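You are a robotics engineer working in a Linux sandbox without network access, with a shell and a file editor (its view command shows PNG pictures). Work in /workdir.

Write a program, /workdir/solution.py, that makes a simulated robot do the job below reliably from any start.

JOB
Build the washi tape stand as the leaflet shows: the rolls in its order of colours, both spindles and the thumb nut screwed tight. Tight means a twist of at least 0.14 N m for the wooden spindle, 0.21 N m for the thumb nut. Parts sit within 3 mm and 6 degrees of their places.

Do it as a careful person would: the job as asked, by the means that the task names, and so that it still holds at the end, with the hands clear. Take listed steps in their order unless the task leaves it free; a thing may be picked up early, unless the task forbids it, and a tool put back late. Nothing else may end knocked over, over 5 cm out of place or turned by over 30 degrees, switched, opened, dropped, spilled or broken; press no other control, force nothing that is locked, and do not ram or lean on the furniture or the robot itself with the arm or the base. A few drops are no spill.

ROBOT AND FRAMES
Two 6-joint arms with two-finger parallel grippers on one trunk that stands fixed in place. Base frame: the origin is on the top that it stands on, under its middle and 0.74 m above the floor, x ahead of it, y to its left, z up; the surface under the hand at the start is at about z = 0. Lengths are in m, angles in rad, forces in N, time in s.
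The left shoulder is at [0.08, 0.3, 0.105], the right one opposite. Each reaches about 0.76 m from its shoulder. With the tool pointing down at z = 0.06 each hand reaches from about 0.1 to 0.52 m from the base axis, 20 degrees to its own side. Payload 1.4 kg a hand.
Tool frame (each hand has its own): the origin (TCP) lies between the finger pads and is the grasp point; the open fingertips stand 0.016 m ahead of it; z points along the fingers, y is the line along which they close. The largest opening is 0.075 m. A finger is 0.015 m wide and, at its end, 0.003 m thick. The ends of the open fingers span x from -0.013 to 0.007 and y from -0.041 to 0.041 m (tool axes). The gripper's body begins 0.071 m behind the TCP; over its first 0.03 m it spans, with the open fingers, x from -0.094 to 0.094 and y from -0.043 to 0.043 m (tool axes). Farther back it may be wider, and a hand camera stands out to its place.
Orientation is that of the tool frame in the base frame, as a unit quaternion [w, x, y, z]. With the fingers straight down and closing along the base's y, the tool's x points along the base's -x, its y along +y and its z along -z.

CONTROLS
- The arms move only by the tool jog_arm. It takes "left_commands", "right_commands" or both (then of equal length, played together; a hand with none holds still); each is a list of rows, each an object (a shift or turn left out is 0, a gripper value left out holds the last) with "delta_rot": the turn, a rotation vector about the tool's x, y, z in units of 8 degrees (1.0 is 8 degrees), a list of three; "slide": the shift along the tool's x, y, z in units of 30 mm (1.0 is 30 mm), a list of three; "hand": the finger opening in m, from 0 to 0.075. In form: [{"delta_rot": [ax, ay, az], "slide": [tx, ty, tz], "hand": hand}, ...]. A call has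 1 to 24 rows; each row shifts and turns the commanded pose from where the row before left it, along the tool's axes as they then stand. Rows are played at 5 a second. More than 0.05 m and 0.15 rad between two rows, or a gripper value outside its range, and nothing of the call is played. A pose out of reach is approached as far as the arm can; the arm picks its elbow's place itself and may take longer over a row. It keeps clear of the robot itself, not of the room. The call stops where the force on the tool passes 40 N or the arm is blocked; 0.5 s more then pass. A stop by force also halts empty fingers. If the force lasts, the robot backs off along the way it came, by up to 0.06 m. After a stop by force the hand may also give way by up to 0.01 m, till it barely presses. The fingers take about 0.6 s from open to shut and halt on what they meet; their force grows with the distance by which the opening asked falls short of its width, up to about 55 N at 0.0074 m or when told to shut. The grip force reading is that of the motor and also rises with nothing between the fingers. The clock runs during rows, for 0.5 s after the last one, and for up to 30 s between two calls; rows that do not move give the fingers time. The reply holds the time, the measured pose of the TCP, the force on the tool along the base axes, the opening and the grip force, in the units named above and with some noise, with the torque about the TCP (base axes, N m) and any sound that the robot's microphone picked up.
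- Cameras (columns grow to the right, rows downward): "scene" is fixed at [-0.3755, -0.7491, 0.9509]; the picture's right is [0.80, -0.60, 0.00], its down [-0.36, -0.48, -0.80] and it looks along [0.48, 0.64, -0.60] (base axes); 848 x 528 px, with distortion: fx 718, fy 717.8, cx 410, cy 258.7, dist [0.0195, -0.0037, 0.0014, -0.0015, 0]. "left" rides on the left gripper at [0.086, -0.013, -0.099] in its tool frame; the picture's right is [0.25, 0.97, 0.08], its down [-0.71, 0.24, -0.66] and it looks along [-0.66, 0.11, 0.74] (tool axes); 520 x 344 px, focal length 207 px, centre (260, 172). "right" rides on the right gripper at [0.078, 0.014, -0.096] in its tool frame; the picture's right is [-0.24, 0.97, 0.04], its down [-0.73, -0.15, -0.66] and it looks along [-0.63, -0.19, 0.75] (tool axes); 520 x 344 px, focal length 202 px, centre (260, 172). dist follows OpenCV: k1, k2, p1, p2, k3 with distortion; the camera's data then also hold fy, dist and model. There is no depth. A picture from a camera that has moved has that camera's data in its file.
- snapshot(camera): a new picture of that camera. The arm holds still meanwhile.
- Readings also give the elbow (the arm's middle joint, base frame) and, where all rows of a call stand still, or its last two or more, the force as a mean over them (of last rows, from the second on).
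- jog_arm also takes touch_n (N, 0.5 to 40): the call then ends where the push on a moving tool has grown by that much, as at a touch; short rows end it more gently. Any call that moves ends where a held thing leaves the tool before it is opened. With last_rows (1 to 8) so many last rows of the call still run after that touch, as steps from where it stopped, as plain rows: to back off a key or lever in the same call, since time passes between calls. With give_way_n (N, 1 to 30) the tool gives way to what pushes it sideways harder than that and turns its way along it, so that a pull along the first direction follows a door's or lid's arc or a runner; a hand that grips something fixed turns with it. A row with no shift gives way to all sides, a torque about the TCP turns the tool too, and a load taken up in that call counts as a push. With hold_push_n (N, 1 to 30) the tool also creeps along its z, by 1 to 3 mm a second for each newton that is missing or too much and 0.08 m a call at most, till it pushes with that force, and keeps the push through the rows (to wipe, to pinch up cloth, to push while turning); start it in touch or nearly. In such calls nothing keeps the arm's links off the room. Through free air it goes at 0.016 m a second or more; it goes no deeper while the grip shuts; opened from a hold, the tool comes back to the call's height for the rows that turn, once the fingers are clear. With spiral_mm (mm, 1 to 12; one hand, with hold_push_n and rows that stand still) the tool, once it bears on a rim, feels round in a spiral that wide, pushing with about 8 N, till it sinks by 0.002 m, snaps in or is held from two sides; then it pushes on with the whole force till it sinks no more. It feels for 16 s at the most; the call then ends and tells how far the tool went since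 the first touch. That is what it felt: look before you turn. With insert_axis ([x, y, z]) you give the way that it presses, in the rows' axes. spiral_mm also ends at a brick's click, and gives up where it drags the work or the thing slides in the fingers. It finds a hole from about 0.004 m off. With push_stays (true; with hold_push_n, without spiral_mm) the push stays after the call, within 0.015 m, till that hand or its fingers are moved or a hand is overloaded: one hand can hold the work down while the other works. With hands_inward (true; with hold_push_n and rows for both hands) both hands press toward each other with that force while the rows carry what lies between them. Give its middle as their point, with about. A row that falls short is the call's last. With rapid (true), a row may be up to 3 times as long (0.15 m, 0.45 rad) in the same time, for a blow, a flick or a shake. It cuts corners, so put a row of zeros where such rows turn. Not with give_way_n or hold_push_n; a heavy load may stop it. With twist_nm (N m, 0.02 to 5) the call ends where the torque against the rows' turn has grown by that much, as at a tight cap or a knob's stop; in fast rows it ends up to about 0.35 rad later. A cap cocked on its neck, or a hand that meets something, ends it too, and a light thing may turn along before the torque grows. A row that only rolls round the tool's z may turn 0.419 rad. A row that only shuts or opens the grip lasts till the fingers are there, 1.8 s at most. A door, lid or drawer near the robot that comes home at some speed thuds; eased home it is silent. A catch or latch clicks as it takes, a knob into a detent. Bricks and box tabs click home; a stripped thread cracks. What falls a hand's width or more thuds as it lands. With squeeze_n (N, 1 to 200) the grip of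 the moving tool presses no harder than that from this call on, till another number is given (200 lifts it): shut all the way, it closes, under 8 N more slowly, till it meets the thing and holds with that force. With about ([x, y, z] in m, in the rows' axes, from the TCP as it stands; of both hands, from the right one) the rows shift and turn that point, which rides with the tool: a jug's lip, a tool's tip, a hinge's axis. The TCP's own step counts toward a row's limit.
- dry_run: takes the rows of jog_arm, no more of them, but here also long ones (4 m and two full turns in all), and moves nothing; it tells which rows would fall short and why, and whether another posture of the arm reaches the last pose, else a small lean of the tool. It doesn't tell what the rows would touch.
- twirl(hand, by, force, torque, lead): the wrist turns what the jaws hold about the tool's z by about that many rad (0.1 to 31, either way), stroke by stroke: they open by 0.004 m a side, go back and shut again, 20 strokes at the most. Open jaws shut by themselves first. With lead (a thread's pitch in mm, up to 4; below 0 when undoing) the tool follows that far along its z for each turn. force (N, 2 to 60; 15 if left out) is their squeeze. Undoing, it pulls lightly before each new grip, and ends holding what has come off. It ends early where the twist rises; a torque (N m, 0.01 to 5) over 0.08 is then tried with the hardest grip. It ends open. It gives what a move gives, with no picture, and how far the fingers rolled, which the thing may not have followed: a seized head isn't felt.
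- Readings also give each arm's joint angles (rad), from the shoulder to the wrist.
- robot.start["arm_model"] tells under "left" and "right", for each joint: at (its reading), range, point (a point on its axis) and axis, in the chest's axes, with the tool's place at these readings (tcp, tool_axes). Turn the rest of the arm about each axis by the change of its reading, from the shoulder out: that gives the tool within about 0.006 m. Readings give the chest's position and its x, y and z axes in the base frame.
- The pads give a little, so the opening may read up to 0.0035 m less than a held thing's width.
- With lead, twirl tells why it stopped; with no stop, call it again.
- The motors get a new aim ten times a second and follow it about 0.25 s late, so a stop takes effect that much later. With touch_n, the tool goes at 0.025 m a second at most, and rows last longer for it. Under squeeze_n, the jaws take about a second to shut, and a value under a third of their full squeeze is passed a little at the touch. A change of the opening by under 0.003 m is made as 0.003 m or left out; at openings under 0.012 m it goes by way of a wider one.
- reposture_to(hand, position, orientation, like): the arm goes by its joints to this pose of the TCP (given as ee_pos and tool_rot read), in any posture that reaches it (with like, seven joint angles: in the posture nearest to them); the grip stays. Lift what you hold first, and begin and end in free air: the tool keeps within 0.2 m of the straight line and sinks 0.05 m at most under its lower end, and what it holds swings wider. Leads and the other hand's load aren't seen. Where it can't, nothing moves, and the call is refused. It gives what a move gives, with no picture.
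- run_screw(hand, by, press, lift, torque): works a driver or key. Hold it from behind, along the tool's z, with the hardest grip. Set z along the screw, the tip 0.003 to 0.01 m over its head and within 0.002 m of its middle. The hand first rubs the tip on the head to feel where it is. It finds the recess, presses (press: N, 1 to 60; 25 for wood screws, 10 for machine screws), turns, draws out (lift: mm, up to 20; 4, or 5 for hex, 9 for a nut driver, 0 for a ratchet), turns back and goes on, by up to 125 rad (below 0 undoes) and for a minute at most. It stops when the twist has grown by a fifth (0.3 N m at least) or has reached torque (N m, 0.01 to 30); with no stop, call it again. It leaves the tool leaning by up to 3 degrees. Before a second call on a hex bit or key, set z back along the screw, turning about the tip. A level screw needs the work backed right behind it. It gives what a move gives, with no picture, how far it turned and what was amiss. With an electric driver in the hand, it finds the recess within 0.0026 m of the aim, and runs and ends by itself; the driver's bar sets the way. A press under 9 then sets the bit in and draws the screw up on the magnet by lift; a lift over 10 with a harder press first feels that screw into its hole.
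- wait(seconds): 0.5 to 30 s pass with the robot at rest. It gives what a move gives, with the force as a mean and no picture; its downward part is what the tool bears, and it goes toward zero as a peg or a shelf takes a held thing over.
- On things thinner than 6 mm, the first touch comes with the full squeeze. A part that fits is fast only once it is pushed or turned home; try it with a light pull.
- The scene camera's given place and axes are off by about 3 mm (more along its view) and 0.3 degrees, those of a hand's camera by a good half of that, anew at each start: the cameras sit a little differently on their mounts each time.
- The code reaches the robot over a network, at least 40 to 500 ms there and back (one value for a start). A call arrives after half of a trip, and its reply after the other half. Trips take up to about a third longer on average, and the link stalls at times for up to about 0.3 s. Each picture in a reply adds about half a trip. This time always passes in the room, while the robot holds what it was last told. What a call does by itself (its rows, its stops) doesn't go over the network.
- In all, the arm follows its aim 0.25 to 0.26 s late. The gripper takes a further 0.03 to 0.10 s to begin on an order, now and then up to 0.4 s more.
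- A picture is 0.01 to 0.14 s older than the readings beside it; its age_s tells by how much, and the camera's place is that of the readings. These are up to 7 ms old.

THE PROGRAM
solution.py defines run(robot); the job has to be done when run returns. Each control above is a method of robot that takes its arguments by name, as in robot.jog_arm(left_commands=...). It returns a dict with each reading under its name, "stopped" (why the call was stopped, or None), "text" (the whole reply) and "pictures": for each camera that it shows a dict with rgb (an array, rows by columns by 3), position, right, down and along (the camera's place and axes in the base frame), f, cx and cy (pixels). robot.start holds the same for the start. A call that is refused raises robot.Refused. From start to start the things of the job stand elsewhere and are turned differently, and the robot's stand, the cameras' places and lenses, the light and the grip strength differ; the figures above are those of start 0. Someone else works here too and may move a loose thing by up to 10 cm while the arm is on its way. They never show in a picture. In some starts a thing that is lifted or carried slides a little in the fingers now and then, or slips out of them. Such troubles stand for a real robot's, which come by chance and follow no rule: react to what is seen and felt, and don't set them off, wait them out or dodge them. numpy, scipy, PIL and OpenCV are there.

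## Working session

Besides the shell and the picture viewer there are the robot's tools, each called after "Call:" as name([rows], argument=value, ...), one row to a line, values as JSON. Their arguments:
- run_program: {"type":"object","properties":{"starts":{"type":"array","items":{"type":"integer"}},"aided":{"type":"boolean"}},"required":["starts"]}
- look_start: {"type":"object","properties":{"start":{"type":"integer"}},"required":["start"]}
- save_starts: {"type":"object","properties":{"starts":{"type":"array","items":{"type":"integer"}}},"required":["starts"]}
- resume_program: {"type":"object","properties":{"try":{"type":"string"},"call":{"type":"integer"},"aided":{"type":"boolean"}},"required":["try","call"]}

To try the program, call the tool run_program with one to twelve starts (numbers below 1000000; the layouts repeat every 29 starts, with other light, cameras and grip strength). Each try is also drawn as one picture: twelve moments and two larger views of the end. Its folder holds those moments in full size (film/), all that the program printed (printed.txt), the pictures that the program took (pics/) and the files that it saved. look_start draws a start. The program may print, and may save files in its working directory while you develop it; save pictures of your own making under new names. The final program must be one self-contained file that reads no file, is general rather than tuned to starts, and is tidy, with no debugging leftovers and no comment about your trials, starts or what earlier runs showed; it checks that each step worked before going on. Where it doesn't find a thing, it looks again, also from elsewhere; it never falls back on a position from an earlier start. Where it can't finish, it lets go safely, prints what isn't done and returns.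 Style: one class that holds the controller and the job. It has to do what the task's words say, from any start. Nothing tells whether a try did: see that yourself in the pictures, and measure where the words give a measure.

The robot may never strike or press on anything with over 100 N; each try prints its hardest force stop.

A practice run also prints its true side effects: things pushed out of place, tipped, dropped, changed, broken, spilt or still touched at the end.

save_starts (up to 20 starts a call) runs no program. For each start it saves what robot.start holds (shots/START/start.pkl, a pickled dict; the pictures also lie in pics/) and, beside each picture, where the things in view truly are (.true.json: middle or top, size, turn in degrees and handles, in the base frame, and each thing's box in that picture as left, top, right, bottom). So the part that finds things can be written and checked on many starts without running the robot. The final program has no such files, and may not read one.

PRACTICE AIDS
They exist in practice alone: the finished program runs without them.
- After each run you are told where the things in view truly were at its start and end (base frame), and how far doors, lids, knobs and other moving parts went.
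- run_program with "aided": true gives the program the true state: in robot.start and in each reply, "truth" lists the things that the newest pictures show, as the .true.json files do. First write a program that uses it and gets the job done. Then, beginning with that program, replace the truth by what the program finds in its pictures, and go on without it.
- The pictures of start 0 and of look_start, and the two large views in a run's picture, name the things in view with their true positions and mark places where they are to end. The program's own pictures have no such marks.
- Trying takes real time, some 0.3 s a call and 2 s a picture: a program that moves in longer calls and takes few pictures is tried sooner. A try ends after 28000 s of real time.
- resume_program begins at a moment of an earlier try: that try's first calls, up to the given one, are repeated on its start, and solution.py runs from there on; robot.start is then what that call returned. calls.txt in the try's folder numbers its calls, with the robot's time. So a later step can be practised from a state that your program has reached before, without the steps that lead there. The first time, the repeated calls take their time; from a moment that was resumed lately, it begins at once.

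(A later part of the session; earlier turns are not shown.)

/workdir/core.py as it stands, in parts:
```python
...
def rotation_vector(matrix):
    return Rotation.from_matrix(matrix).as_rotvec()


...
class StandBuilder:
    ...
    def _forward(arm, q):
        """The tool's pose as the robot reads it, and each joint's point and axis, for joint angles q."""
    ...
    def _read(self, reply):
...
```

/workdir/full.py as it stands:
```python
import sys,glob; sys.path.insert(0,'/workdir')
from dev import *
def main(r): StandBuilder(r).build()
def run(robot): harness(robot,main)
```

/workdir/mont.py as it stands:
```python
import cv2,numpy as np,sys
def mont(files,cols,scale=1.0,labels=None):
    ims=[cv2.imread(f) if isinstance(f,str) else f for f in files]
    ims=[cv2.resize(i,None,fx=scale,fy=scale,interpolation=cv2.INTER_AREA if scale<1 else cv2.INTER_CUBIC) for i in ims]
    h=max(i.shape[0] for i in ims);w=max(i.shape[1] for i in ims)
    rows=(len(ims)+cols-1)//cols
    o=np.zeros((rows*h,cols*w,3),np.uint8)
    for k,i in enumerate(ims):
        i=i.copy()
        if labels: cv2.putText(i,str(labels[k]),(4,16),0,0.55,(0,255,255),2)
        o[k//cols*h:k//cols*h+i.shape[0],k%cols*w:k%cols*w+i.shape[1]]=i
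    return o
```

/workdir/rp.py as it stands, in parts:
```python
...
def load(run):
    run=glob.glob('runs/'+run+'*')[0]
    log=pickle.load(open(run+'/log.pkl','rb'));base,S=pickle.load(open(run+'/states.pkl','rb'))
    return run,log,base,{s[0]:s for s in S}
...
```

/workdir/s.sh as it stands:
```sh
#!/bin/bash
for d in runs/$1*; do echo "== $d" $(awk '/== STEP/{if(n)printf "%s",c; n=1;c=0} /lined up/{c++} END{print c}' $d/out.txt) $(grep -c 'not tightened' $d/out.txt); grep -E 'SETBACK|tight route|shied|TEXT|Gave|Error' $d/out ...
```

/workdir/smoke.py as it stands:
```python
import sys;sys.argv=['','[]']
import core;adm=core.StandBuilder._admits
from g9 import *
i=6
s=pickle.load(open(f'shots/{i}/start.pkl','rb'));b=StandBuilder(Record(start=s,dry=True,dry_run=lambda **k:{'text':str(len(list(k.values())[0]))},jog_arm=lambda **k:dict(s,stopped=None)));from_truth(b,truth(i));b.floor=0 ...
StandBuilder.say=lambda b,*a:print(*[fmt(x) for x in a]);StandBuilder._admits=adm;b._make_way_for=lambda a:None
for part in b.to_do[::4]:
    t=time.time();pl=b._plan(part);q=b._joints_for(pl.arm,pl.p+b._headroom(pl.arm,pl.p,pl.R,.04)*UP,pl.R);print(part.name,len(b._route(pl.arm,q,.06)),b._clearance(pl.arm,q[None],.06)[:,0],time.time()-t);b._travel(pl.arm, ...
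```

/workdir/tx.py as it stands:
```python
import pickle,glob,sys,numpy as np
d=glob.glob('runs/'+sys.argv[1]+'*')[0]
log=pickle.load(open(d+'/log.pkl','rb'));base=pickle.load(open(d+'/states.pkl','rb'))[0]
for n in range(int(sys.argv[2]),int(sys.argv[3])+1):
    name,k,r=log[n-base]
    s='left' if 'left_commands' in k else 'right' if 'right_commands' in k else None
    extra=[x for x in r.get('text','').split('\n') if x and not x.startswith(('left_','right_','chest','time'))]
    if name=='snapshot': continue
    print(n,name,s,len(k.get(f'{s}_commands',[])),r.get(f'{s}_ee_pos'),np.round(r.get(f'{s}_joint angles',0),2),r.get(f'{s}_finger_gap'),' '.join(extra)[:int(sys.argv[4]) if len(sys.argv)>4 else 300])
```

View /workdir/tmp/m1.jpg

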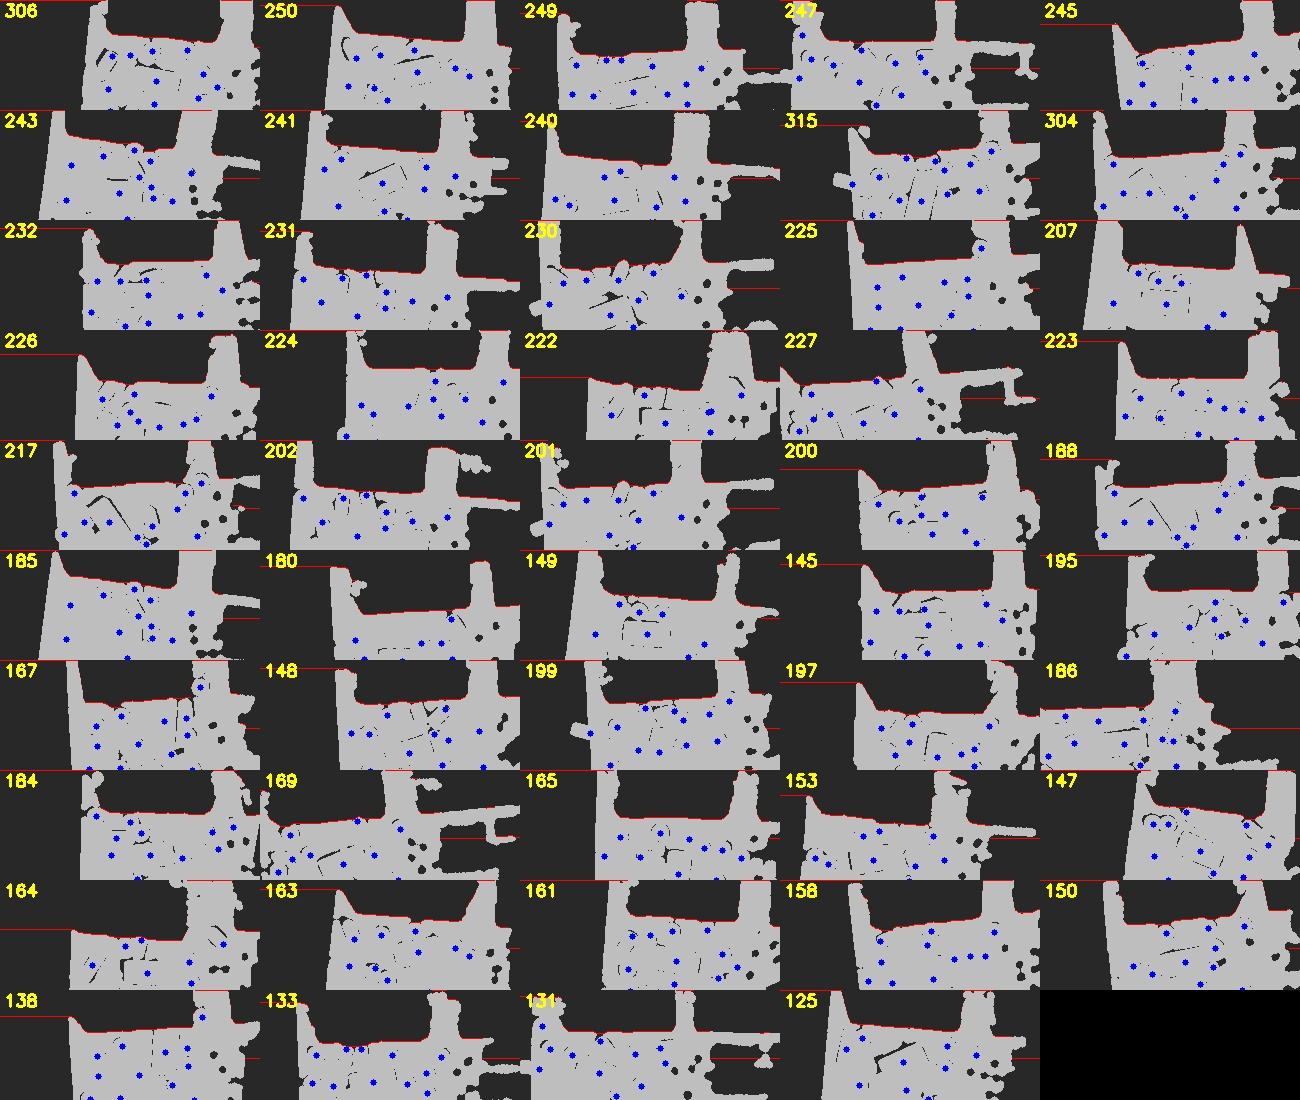

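```bash
cd /workdir && export OMP_NUM_THREADS=1 OPENBLAS_NUM_THREADS=1 && python3 smoke.py | tail -1 && cp full.py solution.py
```

```text
thumb nut 3 [0.04 0.03 0.03  inf] 0.41447925567626953
```

Call:
run_program(starts=[421,407,408,409,411,412,413,418], aided=true)

```text
start 421: the program ran to its end; ended at 972 s after 661 calls; force stops 0; side effects: none; picture: runs/038_start421/film.png
truly, at the start (base frame, m): iron stand base middle [0.352, 0.358, 0.05], turned -112.0 degrees; brass tube middle [0.26, 0.29, 0.031], turned -90.0 degrees; red dotty washi roll middle [0.301, 0.19, 0.006], turned 158.0 degrees; orange dotty washi roll middle [0.428, 0.215, 0.006], turned -7.0 degrees; yellow dotty washi roll middle [0.422, 0.463, 0.006], turned -164.0 degrees; green dotty washi roll middle [0.197, 0.299, 0.006], turned 68.0 degrees; teal dotty washi roll middle [0.54, 0.586, 0.006], turned -78.0 degrees; purple dotty washi roll middle [0.446, 0.551, 0.006], turned 155.0 degrees; pink dotty washi roll middle [0.393, 0.095, 0.006], turned 164.0 degrees; keeper bar middle [0.37, 0.598, 0.004], turned -97.0 degrees; wooden spindle middle [0.454, 0.078, 0.013], turned -86.0 degrees; wooden spindle middle [0.451, 0.329, 0.013], turned -141.0 degrees; thumb nut middle [0.215, 0.163, 0.006], turned 41.0 degrees; teal front frame middle [0.425, -0.406, 0.015], turned -91.0 degrees; plaque back middle [0.318, -0.2, 0.027], turned -91.0 degrees; starry backing board middle [0.418, -0.173, 0.012], turned -93.0 degrees
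truly, at the end (base frame, m): iron stand base middle [0.351, 0.357, 0.05], turned -113.0 degrees; brass tube middle [0.351, 0.358, 0.049], turned -63.0 degrees; red dotty washi roll middle [0.37, 0.402, 0.024], turned -157.0 degrees; orange dotty washi roll middle [0.369, 0.401, 0.039], turned 102.0 degrees; yellow dotty washi roll middle [0.369, 0.401, 0.054], turned 135.0 degrees; green dotty washi roll middle [0.369, 0.401, 0.069], turned 156.0 degrees; teal dotty washi roll middle [0.332, 0.313, 0.024], turned -92.0 degrees; blue dotty washi roll middle [0.332, 0.314, 0.039], turned 177.0 degrees; purple dotty washi roll middle [0.332, 0.313, 0.054], turned 169.0 degrees; pink dotty washi roll middle [0.332, 0.312, 0.069], turned 157.0 degrees; keeper bar middle [0.35, 0.357, 0.086], turned -113.0 degrees; wooden spindle middle [0.332, 0.313, 0.054], turned 95.0 degrees; thumb nut middle [0.351, 0.357, 0.098], turned -173.0 degrees; thick spacer frame middle [0.245, -0.403, 0.018], turned -91.0 degrees; clear pane middle [0.335, -0.405, 0.014], turned -91.0 degrees; teal front frame middle [0.425, -0.406, 0.015], turned -91.0 degrees

start 407: the program ran to its end; ended at 1074 s after 646 calls; force stops 0; side effects: none; picture: runs/038_start407/film.png
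truly, at the start (base frame, m): iron stand base middle [0.32, 0.066, 0.048], turned 91.0 degrees; brass tube middle [0.149, 0.073, 0.029], turned -87.0 degrees; red dotty washi roll middle [0.393, 0.026, 0.005], turned -64.0 degrees; orange dotty washi roll middle [0.398, -0.173, 0.005], turned 62.0 degrees; yellow dotty washi roll middle [0.171, 0.335, 0.005], turned 148.0 degrees; green dotty washi roll middle [0.15, 0.28, 0.005], turned -25.0 degrees; teal dotty washi roll middle [0.22, 0.143, 0.005], turned -8.0 degrees; blue dotty washi roll middle [0.282, 0.216, 0.005], turned 152.0 degrees; purple dotty washi roll middle [0.324, -0.055, 0.005], turned 96.0 degrees; pink dotty washi roll middle [0.406, 0.128, 0.005], turned 32.0 degrees; keeper bar middle [0.342, 0.43, 0.002], turned 99.0 degrees; wooden spindle middle [0.238, -0.003, 0.011], turned -93.0 degrees; wooden spindle middle [0.155, -0.001, 0.011], turned 58.0 degrees; thumb nut middle [0.133, -0.067, 0.004], turned 150.0 degrees; brass press cap middle [0.337, -0.23, 0.004], turned 107.0 degrees; starry backing board middle [0.398, -0.412, 0.013], turned -73.0 degrees
truly, at the end (base frame, m): iron stand base middle [0.319, 0.066, 0.048], turned 91.0 degrees; brass tube middle [0.319, 0.066, 0.047], turned -104.0 degrees; red dotty washi roll middle [0.321, 0.018, 0.023], turned -114.0 degrees; orange dotty washi roll middle [0.321, 0.018, 0.038], turned 117.0 degrees; yellow dotty washi roll middle [0.32, 0.018, 0.053], turned -74.0 degrees; green dotty washi roll middle [0.32, 0.018, 0.068], turned 169.0 degrees; teal dotty washi roll middle [0.319, 0.113, 0.023], turned 127.0 degrees; blue dotty washi roll middle [0.319, 0.113, 0.038], turned 51.0 degrees; purple dotty washi roll middle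 [0.318, 0.114, 0.053], turned 86.0 degrees; pink dotty washi roll middle [0.318, 0.113, 0.068], turned 39.0 degrees; keeper bar middle [0.319, 0.065, 0.085], turned -90.0 degrees; wooden spindle middle [0.319, 0.114, 0.052], turned 16.0 degrees; wooden spindle middle [0.32, 0.018, 0.052], turned 117.0 degrees; thumb nut middle [0.319, 0.066, 0.097], turned -71.0 degrees; thick spacer frame middle [0.206, -0.609, 0.016], turned -90.0 degrees; plaque back middle [0.275, -0.404, 0.025], turned -90.0 degrees

start 408: the program ran to its end; ended at 1342 s after 925 calls; force stops 0; side effects: none; picture: runs/038_start408/film.png
truly, at the start (base frame, m): iron stand base middle [0.355, 0.038, 0.042], turned 67.0 degrees; brass tube middle [0.264, -0.013, 0.023], turned -75.0 degrees; red dotty washi roll middle [0.25, -0.133, -0.002], turned 77.0 degrees; orange dotty washi roll middle [0.329, -0.156, -0.002], turned -2.0 degrees; yellow dotty washi roll middle [0.214, 0.061, -0.002], turned 172.0 degrees; green dotty washi roll middle [0.375, -0.233, -0.002], turned -96.0 degrees; teal dotty washi roll middle [0.102, -0.153, -0.002], turned -46.0 degrees; blue dotty washi roll middle [0.461, 0.167, -0.002], turned -178.0 degrees; purple dotty washi roll middle [0.337, 0.223, -0.002], turned 57.0 degrees; pink dotty washi roll middle [0.465, 0.227, -0.002], turned -93.0 degrees; keeper bar middle [0.237, 0.167, -0.004], turned 69.0 degrees; wooden spindle middle [0.485, 0.063, 0.005], turned -129.0 degrees; wooden spindle middle [0.434, -0.171, 0.005], turned -129.0 degrees; thumb nut middle [0.108, -0.043, -0.002], turned -111.0 degrees; brass press cap middle [0.35, -0.327, -0.003], turned 101.0 degrees; brass press cap middle [0.303, -0.306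, -0.003], turned 125.0 degrees
truly, at the end (base frame, m): iron stand base middle [0.356, 0.038, 0.042], turned 66.0 degrees; brass tube middle [0.356, 0.039, 0.041], turned -41.0 degrees; red dotty washi roll middle [0.336, -0.006, 0.016], turned 114.0 degrees; orange dotty washi roll middle [0.336, -0.004, 0.031], turned 37.0 degrees; yellow dotty washi roll middle [0.336, -0.005, 0.046], turned -172.0 degrees; green dotty washi roll middle [0.337, -0.006, 0.061], turned -55.0 degrees; teal dotty washi roll middle [0.376, 0.082, 0.016], turned -21.0 degrees; blue dotty washi roll middle [0.376, 0.082, 0.031], turned -109.0 degrees; purple dotty washi roll middle [0.376, 0.081, 0.046], turned 66.0 degrees; pink dotty washi roll middle [0.376, 0.082, 0.061], turned -69.0 degrees; keeper bar middle [0.356, 0.038, 0.078], turned 65.0 degrees; wooden spindle middle [0.336, -0.005, 0.046], turned 110.0 degrees; wooden spindle middle [0.375, 0.082, 0.046], turned 110.0 degrees; thumb nut middle [0.356, 0.038, 0.09], turned -84.0 degrees; pink disc charm middle [0.16, -0.389, -0.005], turned -49.0 degrees; plaque back middle [0.262, -0.497, 0.019], turned -97.0 degrees

start 409: the program ran to its end; ended at 1224 s after 628 calls; force stops 0; side effects: none; picture: runs/038_start409/film.png
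truly, at the start (base frame, m): iron stand base middle [0.315, 0.083, 0.047], turned -72.0 degrees; brass tube middle [0.386, -0.017, 0.029], turned -108.0 degrees; red dotty washi roll middle [0.195, 0.025, 0.004], turned -3.0 degrees; orange dotty washi roll middle [0.239, 0.237, 0.004], turned 142.0 degrees; yellow dotty washi roll middle [0.387, 0.245, 0.004], turned 155.0 degrees; green dotty washi roll middle [0.365, -0.074, 0.004], turned 94.0 degrees; teal dotty washi roll middle [0.4, -0.197, 0.004], turned 142.0 degrees; blue dotty washi roll middle [0.17, 0.18, 0.004], turned -121.0 degrees; purple dotty washi roll middle [0.263, -0.051, 0.004], turned -32.0 degrees; pink dotty washi roll middle [0.257, -0.214, 0.004], turned -46.0 degrees; keeper bar middle [0.39, 0.315, 0.002], turned 176.0 degrees; wooden spindle middle [0.466, 0.043, 0.011], turned -160.0 degrees; wooden spindle middle [0.46, -0.035, 0.011], turned 138.0 degrees; thumb nut middle [0.465, 0.171, 0.004], turned -167.0 degrees; brass press cap middle [0.413, -0.281, 0.003], turned 71.0 degrees; brass press cap middle [0.453, -0.301, 0.003], turned 116.0 degrees
truly, at the end (base frame, m): iron stand base middle [0.314, 0.084, 0.047], turned -73.0 degrees; brass tube middle [0.314, 0.083, 0.047], turned -158.0 degrees; red dotty washi roll middle [0.3, 0.13, 0.022], turned 127.0 degrees; orange dotty washi roll middle [0.299, 0.13, 0.037], turned -163.0 degrees; yellow dotty washi roll middle [0.299, 0.129, 0.052], turned 165.0 degrees; green dotty washi roll middle [0.299, 0.129, 0.067], turned 78.0 degrees; teal dotty washi roll middle [0.329, 0.038, 0.022], turned 77.0 degrees; blue dotty washi roll middle [0.328, 0.038, 0.037], turned 171.0 degrees; purple dotty washi roll middle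 [0.327, 0.038, 0.052], turned -9.0 degrees; pink dotty washi roll middle [0.328, 0.038, 0.067], turned -8.0 degrees; keeper bar middle [0.313, 0.083, 0.084], turned 107.0 degrees; wooden spindle middle [0.299, 0.129, 0.051], turned -74.0 degrees; wooden spindle middle [0.328, 0.038, 0.051], turned 67.0 degrees; thumb nut middle [0.314, 0.084, 0.096], turned -26.0 degrees; pink disc charm middle [0.253, -0.44, 0.001], turned -53.0 degrees; brass press cap middle [0.299, -0.357, 0.003], turned 136.0 degrees

start 411: the program ran to its end; ended at 1018 s after 616 calls; force stops 0; side effects: none; picture: runs/038_start411/film.png
truly, at the start (base frame, m): iron stand base middle [0.353, 0.099, 0.042], turned -78.0 degrees; brass tube middle [0.335, -0.016, 0.023], turned -59.0 degrees; red dotty washi roll middle [0.468, 0.176, -0.002], turned -173.0 degrees; orange dotty washi roll middle [0.49, 0.007, -0.002], turned 69.0 degrees; yellow dotty washi roll middle [0.24, -0.13, -0.002], turned -61.0 degrees; green dotty washi roll middle [0.198, 0.283, -0.002], turned -55.0 degrees; teal dotty washi roll middle [0.305, 0.228, -0.002], turned 98.0 degrees; blue dotty washi roll middle [0.409, -0.022, -0.002], turned -141.0 degrees; purple dotty washi roll middle [0.208, 0.199, -0.002], turned -35.0 degrees; pink dotty washi roll middle [0.496, -0.137, -0.002], turned 71.0 degrees; keeper bar middle [0.337, 0.304, -0.004], turned 180.0 degrees; wooden spindle middle [0.174, 0.122, 0.005], turned 178.0 degrees; wooden spindle middle [0.097, 0.044, 0.005], turned 164.0 degrees; thumb nut middle [0.265, 0.039, -0.002], turned -13.0 degrees; brass press cap middle [0.416, -0.317, -0.003], turned 45.0 degrees; brass press cap middle [0.371, -0.262, -0.003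], turned 143.0 degrees
truly, at the end (base frame, m): iron stand base middle [0.354, 0.1, 0.042], turned -79.0 degrees; brass tube middle [0.354, 0.1, 0.041], turned -64.0 degrees; red dotty washi roll middle [0.345, 0.147, 0.016], turned 7.0 degrees; orange dotty washi roll middle [0.347, 0.147, 0.031], turned -1.0 degrees; yellow dotty washi roll middle [0.345, 0.147, 0.046], turned -57.0 degrees; green dotty washi roll middle [0.345, 0.147, 0.061], turned -38.0 degrees; teal dotty washi roll middle [0.364, 0.052, 0.016], turned 11.0 degrees; blue dotty washi roll middle [0.364, 0.053, 0.031], turned -136.0 degrees; purple dotty washi roll middle [0.364, 0.052, 0.046], turned -64.0 degrees; pink dotty washi roll middle [0.363, 0.052, 0.061], turned 123.0 degrees; keeper bar middle [0.353, 0.1, 0.078], turned 101.0 degrees; wooden spindle middle [0.346, 0.147, 0.046], turned -180.0 degrees; wooden spindle middle [0.363, 0.053, 0.046], turned -134.0 degrees; thumb nut middle [0.354, 0.1, 0.09], turned 112.0 degrees; pink disc charm middle [0.287, -0.405, -0.005], turned -104.0 degrees; yellow star charm middle [0.241, -0.309, -0.005], turned -84.0 degrees

start 412: the program ran to its end; ended at 1003 s after 640 calls; force stops 0; side effects: none; picture: runs/038_start412/film.png
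truly, at the start (base frame, m): iron stand base middle [0.236, 0.112, 0.048], turned -91.0 degrees; brass tube middle [0.187, -0.014, 0.03], turned -79.0 degrees; red dotty washi roll middle [0.164, 0.362, 0.005], turned -72.0 degrees; orange dotty washi roll middle [0.219, -0.184, 0.005], turned -80.0 degrees; yellow dotty washi roll middle [0.244, -0.087, 0.005], turned -172.0 degrees; green dotty washi roll middle [0.245, 0.266, 0.005], turned -98.0 degrees; teal dotty washi roll middle [0.145, 0.238, 0.005], turned -108.0 degrees; blue dotty washi roll middle [0.31, -0.042, 0.005], turned 39.0 degrees; purple dotty washi roll middle [0.012, -0.122, 0.005], turned 144.0 degrees; pink dotty washi roll middle [0.309, 0.038, 0.005], turned -112.0 degrees; keeper bar middle [0.319, 0.3, 0.003], turned 100.0 degrees; wooden spindle middle [0.145, 0.033, 0.012], turned -82.0 degrees; wooden spindle middle [0.376, -0.104, 0.012], turned -146.0 degrees; thumb nut middle [0.013, 0.132, 0.005], turned 14.0 degrees; brass press cap middle [0.376, -0.262, 0.004], turned 52.0 degrees; brass press cap middle [0.329, -0.194, 0.004], turned 122.0 degrees
truly, at the end (base frame, m): iron stand base middle [0.236, 0.112, 0.048], turned -91.0 degrees; brass tube middle [0.235, 0.112, 0.048], turned -101.0 degrees; red dotty washi roll middle [0.236, 0.16, 0.023], turned -124.0 degrees; orange dotty washi roll middle [0.237, 0.16, 0.038], turned -81.0 degrees; yellow dotty washi roll middle [0.237, 0.161, 0.053], turned -179.0 degrees; green dotty washi roll middle [0.238, 0.161, 0.068], turned -164.0 degrees; teal dotty washi roll middle [0.235, 0.065, 0.023], turned 99.0 degrees; blue dotty washi roll middle [0.235, 0.065, 0.038], turned 42.0 degrees; purple dotty washi roll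 middle [0.235, 0.064, 0.053], turned -122.0 degrees; pink dotty washi roll middle [0.236, 0.065, 0.068], turned -162.0 degrees; keeper bar middle [0.235, 0.113, 0.085], turned 89.0 degrees; wooden spindle middle [0.235, 0.064, 0.052], turned -5.0 degrees; wooden spindle middle [0.237, 0.16, 0.052], turned 92.0 degrees; thumb nut middle [0.236, 0.112, 0.097], turned 87.0 degrees; plaque back middle [0.272, -0.448, 0.025], turned -87.0 degrees; pink disc charm middle [0.158, -0.31, 0.002], turned -141.0 degrees

start 413: the program ran to its end; ended at 1042 s after 630 calls; force stops 0; side effects: none; picture: runs/038_start413/film.png
truly, at the start (base frame, m): iron stand base middle [0.305, 0.164, 0.042], turned 18.0 degrees; brass tube middle [0.329, 0.023, 0.023], turned -75.0 degrees; red dotty washi roll middle [0.478, 0.035, -0.002], turned -79.0 degrees; orange dotty washi roll middle [0.281, 0.08, -0.002], turned 114.0 degrees; yellow dotty washi roll middle [0.132, 0.217, -0.002], turned 94.0 degrees; green dotty washi roll middle [0.367, 0.057, -0.002], turned -163.0 degrees; teal dotty washi roll middle [0.122, -0.002, -0.002], turned -18.0 degrees; blue dotty washi roll middle [0.467, 0.189, -0.002], turned 21.0 degrees; purple dotty washi roll middle [0.161, -0.089, -0.002], turned -73.0 degrees; pink dotty washi roll middle [0.407, -0.138, -0.002], turned -137.0 degrees; keeper bar middle [0.308, 0.375, -0.004], turned -28.0 degrees; wooden spindle middle [0.21, 0.006, 0.005], turned 92.0 degrees; wooden spindle middle [0.412, -0.071, 0.005], turned 6.0 degrees; thumb nut middle [0.423, 0.067, -0.002], turned 33.0 degrees; brass press cap middle [0.394, -0.308, -0.003], turned 139.0 degrees; brass press cap middle [0.358, -0.257,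 -0.003], turned 133.0 degrees
truly, at the end (base frame, m): iron stand base middle [0.305, 0.165, 0.042], turned 19.0 degrees; brass tube middle [0.306, 0.165, 0.041], turned -13.0 degrees; red dotty washi roll middle [0.26, 0.15, 0.016], turned -67.0 degrees; orange dotty washi roll middle [0.259, 0.149, 0.031], turned 67.0 degrees; yellow dotty washi roll middle [0.259, 0.149, 0.046], turned -50.0 degrees; green dotty washi roll middle [0.26, 0.15, 0.061], turned -47.0 degrees; teal dotty washi roll middle [0.35, 0.181, 0.016], turned -81.0 degrees; blue dotty washi roll middle [0.351, 0.181, 0.031], turned 101.0 degrees; purple dotty washi roll middle [0.351, 0.18, 0.046], turned -5.0 degrees; pink dotty washi roll middle [0.35, 0.179, 0.061], turned -93.0 degrees; keeper bar middle [0.305, 0.165, 0.078], turned 18.0 degrees; wooden spindle middle [0.351, 0.18, 0.045], turned -33.0 degrees; wooden spindle middle [0.26, 0.149, 0.045], turned 89.0 degrees; thumb nut middle [0.305, 0.165, 0.09], turned 94.0 degrees; thick spacer frame middle [0.244, -0.619, 0.01], turned -92.0 degrees; plaque back middle [0.32, -0.416, 0.018], turned -92.0 degrees

start 418: the program ran to its end; ended at 1063 s after 659 calls; force stops 0; side effects: none; picture: runs/038_start418/film.png
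truly, at the start (base frame, m): iron stand base middle [0.344, 0.345, 0.05], turned -84.0 degrees; brass tube middle [0.258, 0.28, 0.031], turned -85.0 degrees; red dotty washi roll middle [0.342, 0.543, 0.007], turned -104.0 degrees; orange dotty washi roll middle [0.472, 0.139, 0.007], turned 12.0 degrees; yellow dotty washi roll middle [0.193, 0.569, 0.007], turned -112.0 degrees; green dotty washi roll middle [0.067, 0.601, 0.007], turned 91.0 degrees; teal dotty washi roll middle [0.171, 0.46, 0.007], turned -156.0 degrees; blue dotty washi roll middle [0.251, 0.136, 0.007], turned -81.0 degrees; purple dotty washi roll middle [0.432, 0.448, 0.007], turned 177.0 degrees; pink dotty washi roll middle [0.439, 0.268, 0.007], turned 168.0 degrees; keeper bar middle [0.454, 0.579, 0.004], turned -85.0 degrees; wooden spindle middle [0.267, 0.618, 0.013], turned -131.0 degrees; wooden spindle middle [0.39, 0.141, 0.013], turned -13.0 degrees; thumb nut middle [0.362, 0.193, 0.006], turned 36.0 degrees; teal front frame middle [0.446, -0.351, 0.015], turned -87.0 degrees; clear pane middle [0.356, -0.356, 0.015], turned -87.0 degrees
truly, at the end (base frame, m): iron stand base middle [0.343, 0.344, 0.05], turned -84.0 degrees; brass tube middle [0.344, 0.345, 0.049], turned -29.0 degrees; red dotty washi roll middle [0.338, 0.392, 0.025], turned -92.0 degrees; orange dotty washi roll middle [0.338, 0.392, 0.04], turned 87.0 degrees; yellow dotty washi roll middle [0.338, 0.392, 0.055], turned -142.0 degrees; green dotty washi roll middle [0.338, 0.392, 0.07], turned 49.0 degrees; teal dotty washi roll middle [0.348, 0.296, 0.025], turned 123.0 degrees; blue dotty washi roll middle [0.349, 0.297, 0.04], turned -87.0 degrees; purple dotty washi roll middle [0.349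, 0.296, 0.055], turned 54.0 degrees; pink dotty washi roll middle [0.348, 0.297, 0.07], turned -117.0 degrees; keeper bar middle [0.344, 0.344, 0.087], turned 96.0 degrees; wooden spindle middle [0.348, 0.297, 0.054], turned 125.0 degrees; wooden spindle middle [0.338, 0.392, 0.054], turned 160.0 degrees; thumb nut middle [0.343, 0.344, 0.099], turned -92.0 degrees; thick spacer frame middle [0.266, -0.361, 0.018], turned -87.0 degrees; clear pane middle [0.356, -0.356, 0.015], turned -87.0 degrees
```

```bash
cd /workdir && ./s.sh 038 14; grep -c settle runs/038*/out.txt
```

```text
== runs/038_start407 1111111111111 0
#195 379s SETBACK ('the left arm  row 1 (left hand): the held thing left the tool
== runs/038_start408 2191111111111 0
== runs/038_start409 1111111111111 0
#468 904s SETBACK ('the pink roll is not where it was')
== runs/038_start411 1111111111111 0
#30 75s SETBACK ('the left spindle is not where it was')
== runs/038_start412 1111111111111 0
== runs/038_start413 1111111111111 0
#31 87s SETBACK ('the left spindle is not where it was')
#173 367s SETBACK ('the left arm  row 3 (left hand): the held thing left the tool
== runs/038_start418 1111111111111 0
#365 658s SETBACK ('the teal roll is not where it was')
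== runs/038_start421 1111111111111 1
runs/038_start407/out.txt:28
runs/038_start408/out.txt:23
runs/038_start409/out.txt:22
runs/038_start411/out.txt:26
runs/038_start412/out.txt:15
runs/038_start413/out.txt:16
runs/038_start418/out.txt:21
runs/038_start421/out.txt:19
```

```bash
cd /workdir && awk '/STEP brass/,/MOUNTED brass/' runs/038_start408/out.txt | cut -c1-170 | head -90
```

```text
#305 558s == STEP brass tube
#305 558s plan brass tube left cost 1.14 0.25 0.73 tilt -7.00 0 via None
#307 562s  look 9 base 0.95 ()
#307 562s settle 0 [-2.4 -2.0 1.9]
#309 564s  look 8 base 0.99 ()
#315 570s seized 13.00 [3.5 0.0 49.2] [1.0 -2.2 -0.6]
#318 574s  look 10 base 0.91 () held 0.65 [3.5 -0.2 49.1] [-6.5 0.4]
#320 576s  look 10 base 0.91 () held 0.60 [4.0 0.8 48.4] [-6.9 0.3]
#327 582s lined up 6 ([-2.2 5.2 105.6] [6.6 5.6])
#328 583s first ([-2.6 6.0 96.9] [8.0 4.8]) [-0.40 -0.70 0.40]
#329 584s push 6.00 1 0.00 sunk 9.15 ([-3.7 5.0 87.7] [0.76 0.10]) [0.9 -1.1 0.4] -0.01
#330 588s down 17.00 ([-8.8 -4.6 66.1] [-3.3 3.6]) [-2.2 2.0 24.8]
#331 590s push 6.00 8 0.00 sunk -3.01 ([-7.4 -4.3 69.1] [-0.32 0.49]) [0.8 -2.2 4.7] 0.02
#332 593s push 6.00 8 0.00 sunk -0.50 ([-7.2 -4.8 69.6] [-0.19 0.60]) [1.9 -1.6 4.2] 0.00
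#333 595s push 6.00 8 0.00 sunk 0.03 ([-7.3 -7.0 69.6] [-0.16 0.72]) [0.2 -1.3 1.6] 0.05
#334 595s  look 8 base 0.93 ((brass  0.51)) held 0.51 [3.9 0.7 48.4] [-6.9 0.3]
#335 595s  look 8 base 0.93 ((brass  0.53)) held 0.53 [3.9 0.7 48.5] [-6.9 0.3]
#336 595s  look 8 base 0.93 ((brass  0.53)) held 0.53 [3.9 0.7 48.5] [-6.9 0.3]
#336 595s checked ([-8.0 -6.4 69.9] [-0.00 0.83]) 68.93
#337 597s push -7.00 1 0.00 sunk -7.69 ([-5.4 -11.3 77.6] [-0.71 0.03]) [-3.0 3.0 -2.0] -0.01
#338 598s push -7.00 1 0.00 sunk -6.89 ([-3.8 -15.3 84.5] [-0.49 -0.01]) [-3.7 2.8 -2.9] 0.04
#339 599s push -7.00 1 0.00 sunk -7.58 ([-1.7 -20.5 92.1] [-0.57 0.15]) [0.0 -0.4 -1.1] -0.01
#340 600s push -7.00 1 0.00 sunk -7.40 ([0.6 -25.2 99.5] [-0.65 0.32]) [-2.0 2.0 -1.8] 0.00
#341 601s push -7.00 1 0.00 sunk -7.49 ([-0.4 -29.5 107.0] [-0.76 0.34]) [-2.3 2.4 -1.8] 0.01
#342 602s push -7.00 1 0.00 sunk -6.78 ([-6.8 -54.0 114.0] [-3.9 2.9]) [-4.8 2.0 -2.6] 0.02
#344 603s  look 9 base 0.98 () held 0.70 [4.5 -0.2 64.7] [-11.5 0.6]
#346 604s  look 9 base 0.98 () held 0.64 [4.0 -0.4 64.3] [-10.8 0.7]
#353 611s lined up 6 ([-1.0 -8.9 105.2] [-3.8 -1.5])
#354 612s first ([-1.3 -10.7 100.2] [-3.6 -1.8]) [0.30 -0.60 0.70]
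#356 619s push 2.50 29 0.00 sunk 4.32 ([8.0 4.4 95.8] [1.6 -2.8]) [3.2 -2.1 0.6] 0.00
#357 620s push 6.00 1 0.00 sunk 7.23 ([12.2 9.6 88.5] [0.8 -1.7]) [1.8 -2.8 1.4] 0.01
#358 621s push -7.00 1 0.00 sunk -7.08 ([14.6 8.5 95.6] [0.23 -0.66]) [-1.4 0.7 -2.4] 0.01
#359 622s push -7.00 1 0.00 sunk -5.62 ([17.1 18.2 101.1] [1.6 -1.8]) [-1.2 1.2 -1.9] -0.03
#360 622s push -7.00 1 0.00 sunk -5.00 ([17.7 21.4 106.1] [1.0 -1.2]) [2.7 -2.7 0.6] -0.01
#361 623s push -7.00 1 0.00 sunk -7.59 ([20.3 30.4 113.6] [1.7 -1.8]) [0.50 -0.70 -0.70] 0.00
#363 625s  look 9 base 0.93 () held 0.85 [7.6 -0.6 65.7] [-13.1 1.0]
#365 626s  look 9 base 0.94 () held 0.89 [8.3 -0.8 64.6] [-13.0 1.1]
#372 632s lined up 6 ([2.4 7.7 108.3] [0.4 -1.9])
#373 633s first ([3.2 8.2 108.0] [0.7 -2.1]) [-2.5 2.2 5.4]
#375 641s push 2.50 29 0.00 sunk 9.47 ([0.7 2.5 98.5] [0.34 -0.04]) [0.00 -0.50 -0.30] -0.02
#376 642s push 6.00 1 0.00 sunk 8.35 ([0.4 -0.0 90.2] [0.06 -0.09]) [1.1 0.1 3.3] -0.01
#377 642s push 6.00 1 0.00 sunk 14.49 ([-0.6 -1.2 75.7] [1.2 -0.9]) [-1.4 0.3 -0.5] -0.03
#378 645s down 17.00 ([-1.3 -5.5 25.4] [-0.48 0.08]) [1.1 0.2 10.8]
#379 647s push 6.00 8 0.00 sunk -0.42 ([-1.7 -4.8 25.8] [0.14 -0.28]) [-0.2 -0.2 6.6] 0.05
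#380 650s push 6.00 8 0.00 sunk 0.10 ([-1.6 -5.0 25.7] [0.03 -0.24]) [-0.9 -0.5 5.6] -0.02
#381 652s push 6.00 8 0.00 sunk 0.10 ([-1.1 -5.1 25.6] [-0.29 -0.11]) [0.3 -0.1 6.2] 0.01
#382 652s  look 9 base 0.91 () held 0.91 [8.0 -0.3 62.4] [-13.0 0.9]
#382 652s checked ([-0.7 -5.3 28.4] [-0.50 -0.19]) 27.50
#383 653s push -7.00 1 0.00 sunk 0.18 ([0.3 -4.2 28.2] [0.7 -1.0]) [-0.60 1.00 -0.60] 0.04
#384 654s push -9.00 1 0.00 sunk -0.89 ([0.5 -4.0 29.1] [0.63 -0.97]) [1.2 -1.6 0.4] 0.03
#385 655s push -11.00 1 0.00 sunk -4.04 ([0.4 -4.5 33.1] [0.47 -0.78]) [0.0 -1.3 -0.9] -0.01
#386 656s push -7.00 1 0.00 sunk -0.08 ([0.1 -4.4 33.2] [0.68 -0.87]) [-0.3 0.3 -1.6] 0.01
#387 657s push -9.00 1 0.00 sunk -1.97 ([-0.4 -4.0 35.2] [0.66 -0.62]) [1.1 -0.7 -0.9] 0.05
#388 658s push -11.00 1 0.00 sunk -3.67 ([-0.1 -4.2 38.8] [0.67 -0.89]) [-0.4 0.3 -1.8] 0.00
#389 658s push -7.00 1 0.00 sunk 0.50 ([-0.5 -3.5 38.3] [0.83 -0.83]) [2.5 -0.8 -0.4] 0.03
#390 659s push -9.00 1 0.00 sunk -1.89 ([-0.1 -4.1 40.2] [0.69 -0.88]) [-0.6 0.8 -2.2] 0.03
#391 660s push -11.00 1 0.00 sunk -3.48 ([-0.5 -3.8 43.7] [0.74 -0.79]) [-0.9 0.1 -1.2] 0.02
#392 661s push -7.00 1 0.00 sunk 1.21 ([0.2 -3.7 42.5] [0.64 -0.73]) [3.3 -3.3 0.8] 0.03
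#393 662s push -9.00 1 0.00 sunk -5.07 ([-0.1 -4.2 47.5] [0.55 -0.61]) [1.6 -0.8 0.2] -0.02
#394 663s push -11.00 1 0.00 sunk -4.90 ([0.2 -4.2 52.4] [0.54 -0.69]) [-1.8 1.3 -2.1] -0.02
#395 664s push -7.00 1 0.00 sunk -1.38 ([-0.8 -4.0 53.8] [0.70 -0.54]) [-1.7 1.4 -3.1] 0.02
#396 665s push -9.00 1 0.00 sunk -3.11 ([-0.2 -4.6 56.9] [0.22 -0.87]) [-0.4 2.6 -2.0] -0.03
#397 666s push -11.00 1 0.00 sunk -5.39 ([-0.3 -4.7 62.3] [0.26 -0.76]) [-0.8 0.4 -2.2] 0.00
#398 667s push -7.00 1 0.00 sunk -3.29 ([0.2 -4.7 65.6] [0.39 -0.43]) [0.8 -1.2 -1.1] 0.03
#399 668s push -9.00 1 0.00 sunk -3.79 ([-0.3 -4.8 69.4] [0.37 -0.46]) [-0.7 0.3 -1.7] 0.00
#400 668s push -7.00 1 0.00 sunk -2.01 ([0.1 -4.8 71.4] [0.33 -0.56]) [-0.7 0.6 -2.7] 0.00
#401 669s push -9.00 1 0.00 sunk -4.38 ([-0.7 -4.6 75.8] [0.31 -0.29]) [0.4 -1.6 -0.7] 0.04
#402 670s push -7.00 1 0.00 sunk -4.42 ([-0.3 -4.8 80.2] [0.11 -0.49]) [-2.1 2.5 -2.1] -0.04
#403 671s push -9.00 1 0.00 sunk -6.00 ([-0.6 -4.7 86.2] [0.10 -0.20]) [-0.3 0.4 -2.3] 0.02
#404 672s push -7.00 1 0.00 sunk -0.25 ([-0.1 -4.8 86.5] [0.50 -0.74]) [-0.9 1.1 -1.6] -0.01
#405 673s push -9.00 1 0.00 sunk -2.78 ([-1.3 -4.3 89.3] [0.62 -0.44]) [-0.8 0.8 -1.6] -0.01
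#406 674s push -11.00 1 0.00 sunk -4.92 ([-0.8 -4.8 94.2] [0.05 -0.61]) [0.8 0.6 -1.6] 0.00
#407 675s push -7.00 1 0.00 sunk -0.51 ([-0.5 -4.6 94.7] [0.22 -0.52]) [-0.7 0.1 -1.2] 0.00
#408 676s push -9.00 1 0.00 sunk -2.90 ([-0.1 -5.0 97.6] [0.20 -0.25]) [-0.7 -0.3 -2.1] 0.01
#409 677s push -11.00 1 0.00 sunk -5.04 ([-0.7 -5.3 102.6] [0.53 -0.65]) [-3.3 2.1 -2.0] -0.01
#410 678s push -7.00 1 0.00 sunk -1.12 ([-0.7 -4.6 103.7] [0.64 -0.69]) [-1.3 0.4 -1.8] 0.02
#411 678s push -9.00 1 0.00 sunk -2.40 ([-0.6 -4.9 106.1] [0.43 -0.58]) [0.7 -1.4 -1.1] 0.00
#412 679s push -11.00 1 0.00 sunk -7.68 ([-1.5 -6.0 113.8] [0.02 -0.06]) [-0.8 0.4 -1.6] 0.01
#414 680s  look 9 base 0.95 () held 0.68 [11.1 -0.5 63.4] [-16.0 1.0]
#416 682s  look 9 base 0.93 () held 0.68 [11.6 -1.0 63.8] [-15.6 1.0]
#423 688s lined up 6 ([0.6 -1.4 102.6] [-0.15 0.98])
#424 689s first ([0.5 -1.6 100.0] [-0.06 0.90]) [-2.6 2.3 3.9]
#426 696s push 2.50 29 0.00 sunk 6.68 ([-0.4 -1.8 93.3] [0.04 -0.42]) [-0.30 -1.00 0.00] -0.01
#427 697s push 6.00 1 0.00 sunk 8.81 ([-0.5 -1.8 84.5] [0.24 -0.55]) [0.7 -1.5 1.4] 0.01
#428 700s down 17.00 ([0.2 -4.1 25.2] [-0.21 -0.41]) [0.3 0.7 9.3]
#429 702s push 6.00 8 0.00 sunk -0.74 ([-1.4 -4.3 25.9] [-0.44 0.28]) [1.2 -0.8 4.7] 0.04
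#430 705s push 6.00 8 0.00 sunk -0.01 ([-0.5 -4.7 26.0] [-0.53 0.05]) [0.5 -0.4 4.3] -0.01
#431 707s push 6.00 8 0.00 sunk -0.00 ([-0.9 -4.5 26.0] [-0.31 -0.04]) [-0.8 -0.2 4.5] -0.01
#432 707s  look 9 base 0.90 () held 0.92 [10.7 -0.5 60.7] [-15.3 1.0]
#432 707s checked ([-0.9 -5.0 29.5] [-0.71 0.22]) 28.63
```

```bash
cd /workdir && export OMP_NUM_THREADS=1 OPENBLAS_NUM_THREADS=1 && awk '/STEP brass/,/MOUNTED brass/' runs/038_start408/out.txt | grep -E 'lined|checked|MOUNTED' | cut -c1-170; cat > t408.py <<'E'
from rp import *
run,log,base,S=load('038_start408')
n,b=pickle.load(open(run+'/ck_305.pkl','rb'))
a=b.left
np.set_printoptions(precision=1)
print((a.aim-a.q)*1e3,a.lag*1e3,a.moves,a.limits.T)
for k in range(306,330):
    name,kw,r=log[k]
    if name=='jog_arm':
        q0=a.q;p0,R0=b._forward(a,q0)[:2];b._read(r);p1,R1=b._forward(a,a.q)[:2]
        rows=kw.get('left_commands',[])
        print(k,len(rows),'cmd',sum(np.array(x.get('slide',[0,0,0])) for x in rows)*30,sum(np.array(x.get('delta_rot',[0,0,0])) for x in rows)*8,'got',(p1-p0)@R0*1e3,np.degrees(rotation_vector(R0.T@R1)),'dq',(a.q-q0)*1e3, np.round(a.q,2).tolist() if k in(319,327) else '')
E
python3 t408.py; python3 tx.py 038_start408 319 322 400 | head -20
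```

```text
#327 582s lined up 6 ([-2.2 5.2 105.6] [6.6 5.6])
#336 595s checked ([-8.0 -6.4 69.9] [-0.00 0.83]) 68.93
#353 611s lined up 6 ([-1.0 -8.9 105.2] [-3.8 -1.5])
#372 632s lined up 6 ([2.4 7.7 108.3] [0.4 -1.9])
#382 652s checked ([-0.7 -5.3 28.4] [-0.50 -0.19]) 27.50
#423 688s lined up 6 ([0.6 -1.4 102.6] [-0.15 0.98])
#432 707s checked ([-0.9 -5.0 29.5] [-0.71 0.22]) 28.63
#461 732s lined up 6 ([-0.7 -0.7 102.9] [-0.46 -0.97])
#468 744s checked ([-0.4 -4.6 30.7] [-0.81 0.70]) 29.81
#493 767s lined up 6 ([0.4 -1.0 103.5] [1.1 -0.6])
#502 786s checked ([0.7 -4.0 31.1] [-1.2 0.4]) 30.22
#526 807s lined up 6 ([1.6 0.5 103.3] [0.52 -0.31])
#534 820s checked ([0.5 -2.3 29.3] [0.84 -0.64]) 28.46
#557 840s lined up 6 ([-0.8 2.8 102.4] [1.5 -1.5])
#564 852s checked ([0.3 -3.4 26.1] [-0.21 0.01]) 25.26
#589 874s lined up 6 ([1.9 0.5 103.6] [0.44 -0.59])
#599 895s checked ([0.4 -0.4 18.2] [1.0 -1.0]) 17.32
#602 898s MOUNTED brass tube [0.7 0.0 18.4] (T [356.0 39.0 9.0] -41 0) (T [356.0 38.0 -9.0] 66 0)
[  5.2  17.2 -14.    7.9   1.7  -2.7] [ 6.9 15.7 10.9  5.6  5.2  7.9] [1. 2. 2. 2. 0. 1.] [[-2.6 -1.5  0.  -1.5  0.  -2.1]
 [ 3.   2.1  3.1  1.5  3.1  2.1]]
306 12 cmd [  73.7 -108.9   30.4] [ 7.1 -4.4 83.3] got [135.1 -60.9  23.4] [ 6.5 -5.4 83. ] dq [ 483.3 -114.3  251.7 -264.9  -24.6 -966.9] 
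308 3 cmd [ 4.7 -4.6 34.8] [ 0.4 -0.1  1. ] got [ 4.5 -2.3 34.1] [0.2 0.2 0.6] dq [   6.7   21.   107.2 -124.7   -1.4   -3.3] 
310 1 cmd [-1.7 -1.2 -0.7] [-0.  -1.9  0.2] got [ 2.3 -2.1  9.5] [ 0.4 -0.4  0.4] dq [  2.1  -2.7  43.  -46.1  -8.5  -4.3] 
311 1 cmd [0.2 3.4 9.9] [-0.2  1.1 -0.9] got [-1.6  2.   2.2] [-0.2 -0.2 -0.2] dq [-3.6  6.8 -2.1 -8.3  1.4  0.8] 
312 1 cmd [ 1.4  1.1 -5.7] [-0.1 -0.1 -0.2] got [ 1.4 -0.7  0.4] [-0.1  0.3  0.1] dq [2.1 0.  2.5 2.8 2.2 0.1] 
313 1 cmd [-2.7 -0.2 -5.1] [-0.3 -1.2  0.2] got [-0.1 -0.  -0.1] [-0.  0. -0.] dq [ 0.1  0.2 -0.8  0.5  0.   0.1] 
314 1 cmd [-0.1 -0.  -0.2] [-0. -0.  0.] got [ 0.1  0.  -0.1] [ 0.1  0.1 -0. ] dq [-0.5  1.3 -2.3  2.8 -0.9 -0.4] 
315 1 cmd [0 0 0] [0 0 0] got [-0.7  0.1 -1. ] [-0.1 -0.5 -0.1] dq [-0.3 -7.   5.7 -7.7 -0.3  1.6] 
316 3 cmd [ -8.2   0.4 -37.8] [-0.1 -0.6 -0.1] got [ -6.1   0.9 -34. ] [ 0.  -0.2 -0.2] dq [  -3.6  -22.  -106.9  126.4   -1.4   -0.6] 
317 7 cmd [-33.7 103.4 -64.3] [ -7.    2.1 -45.1] got [ -0.6 100.4 -78.2] [ -5.6   0.5 -44.1] dq [-294.3  129.5 -495.7  385.4   47.5  479. ] 
319 1 cmd [ 2.2  4.4 15.9] [-1.1  1.   0.8] got [1.8 1.5 8.9] [-0.1  1.2 -0. ] dq [ -4.1   9.   24.1 -12.7  -5.1  -3.3] [0.72, 0.55, 1.01, 1.44, 1.57, 0.3]
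321 1 cmd [-4.4 -0.1 -7.4] [ 2.  -1.5 -1.3] got [0.1 2.4 0.7] [ 1.   0.6 -1. ] dq [-15.3  -0.4   5.4  -0.4 -21.7   2.6] 
322 1 cmd [-0.9  0.4  1. ] [ 1.1  0.2 -0.8] got [-0.3  1.4 -0. ] [ 0.9  0.4 -0.8] dq [-11.4   0.5   0.7   1.  -17.7   1.9] 
323 1 cmd [-1.2  0.3  0.2] [ 1.   0.1 -0.6] got [-0.1  0.7  0.3] [ 0.9  0.4 -0.6] dq [ -9.5   0.7   1.7  -0.2 -17.6   1.8] 
324 1 cmd [-1.4  0.  -7. ] [ 1.3 -1.  -0.6] got [-0.5  0.6 -0.9] [ 0.9  0.3 -0.5] dq [ -9.    1.4  -4.1   3.4 -16.8  -0.1] 
325 1 cmd [-1.4  0.7  6.4] [ 0.6  1.  -0.5] got [-0.3  1.  -0.6] [ 0.8  0.1 -0.5] dq [ -9.   -4.6   6.7  -4.7 -14.8   0.3] 
326 1 cmd [-0.9  0.4 -0.4] [ 0.9 -0.1 -0.4] got [-0.5  0.4 -0. ] [ 0.9  0.4 -0.5] dq [ -8.8   3.5  -3.2   2.4 -17.7   0.1] 
327 1 cmd [-1.5  0.4  0.2] [ 0.9  0.2 -0.5] got [-0.6  0.8 -0.7] [ 0.9  0.1 -0.5] dq [ -9.8  -1.7   2.4  -2.3 -17.7  -0.7] [0.65, 0.55, 1.02, 1.44, 1.45, 0.31]
328 1 cmd [ 8.3 -1.7 12.9] [-0.1  3.8 -0. ] got [ 0.8 -0.3  9.1] [-0.3  1.7 -0. ] dq [ 2.7 28.8 -6.4  7.1 -3.7 -0.6] 
329 2 cmd [  4.1 -10.   -1.8] [-6.9 -7.   0.7] got [ 4.2 -7.   9.2] [-6.7 -5.2  0.3] dq [  78.8  -66.8  121.9 -105.1  151.    75.1] 
319 jog_arm left 1 [0.3478, 0.0313, 0.1476] [0.72 0.55 0.   1.01 1.44 1.57 0.3 ] 0.0127 left joints allow a turn about the tool's z of: [2.443, -1.745]
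321 jog_arm left 1 [0.3488, 0.0335, 0.1468] [0.7  0.55 0.   1.02 1.44 1.55 0.3 ] 0.0127 left joints allow a turn about the tool's z of: [2.443, -1.745]
322 jog_arm left 1 [0.3496, 0.0347, 0.1468] [0.69 0.55 0.   1.02 1.44 1.53 0.3 ] 0.0127 left joints allow a turn about the tool's z of: [2.443, -1.745]
```

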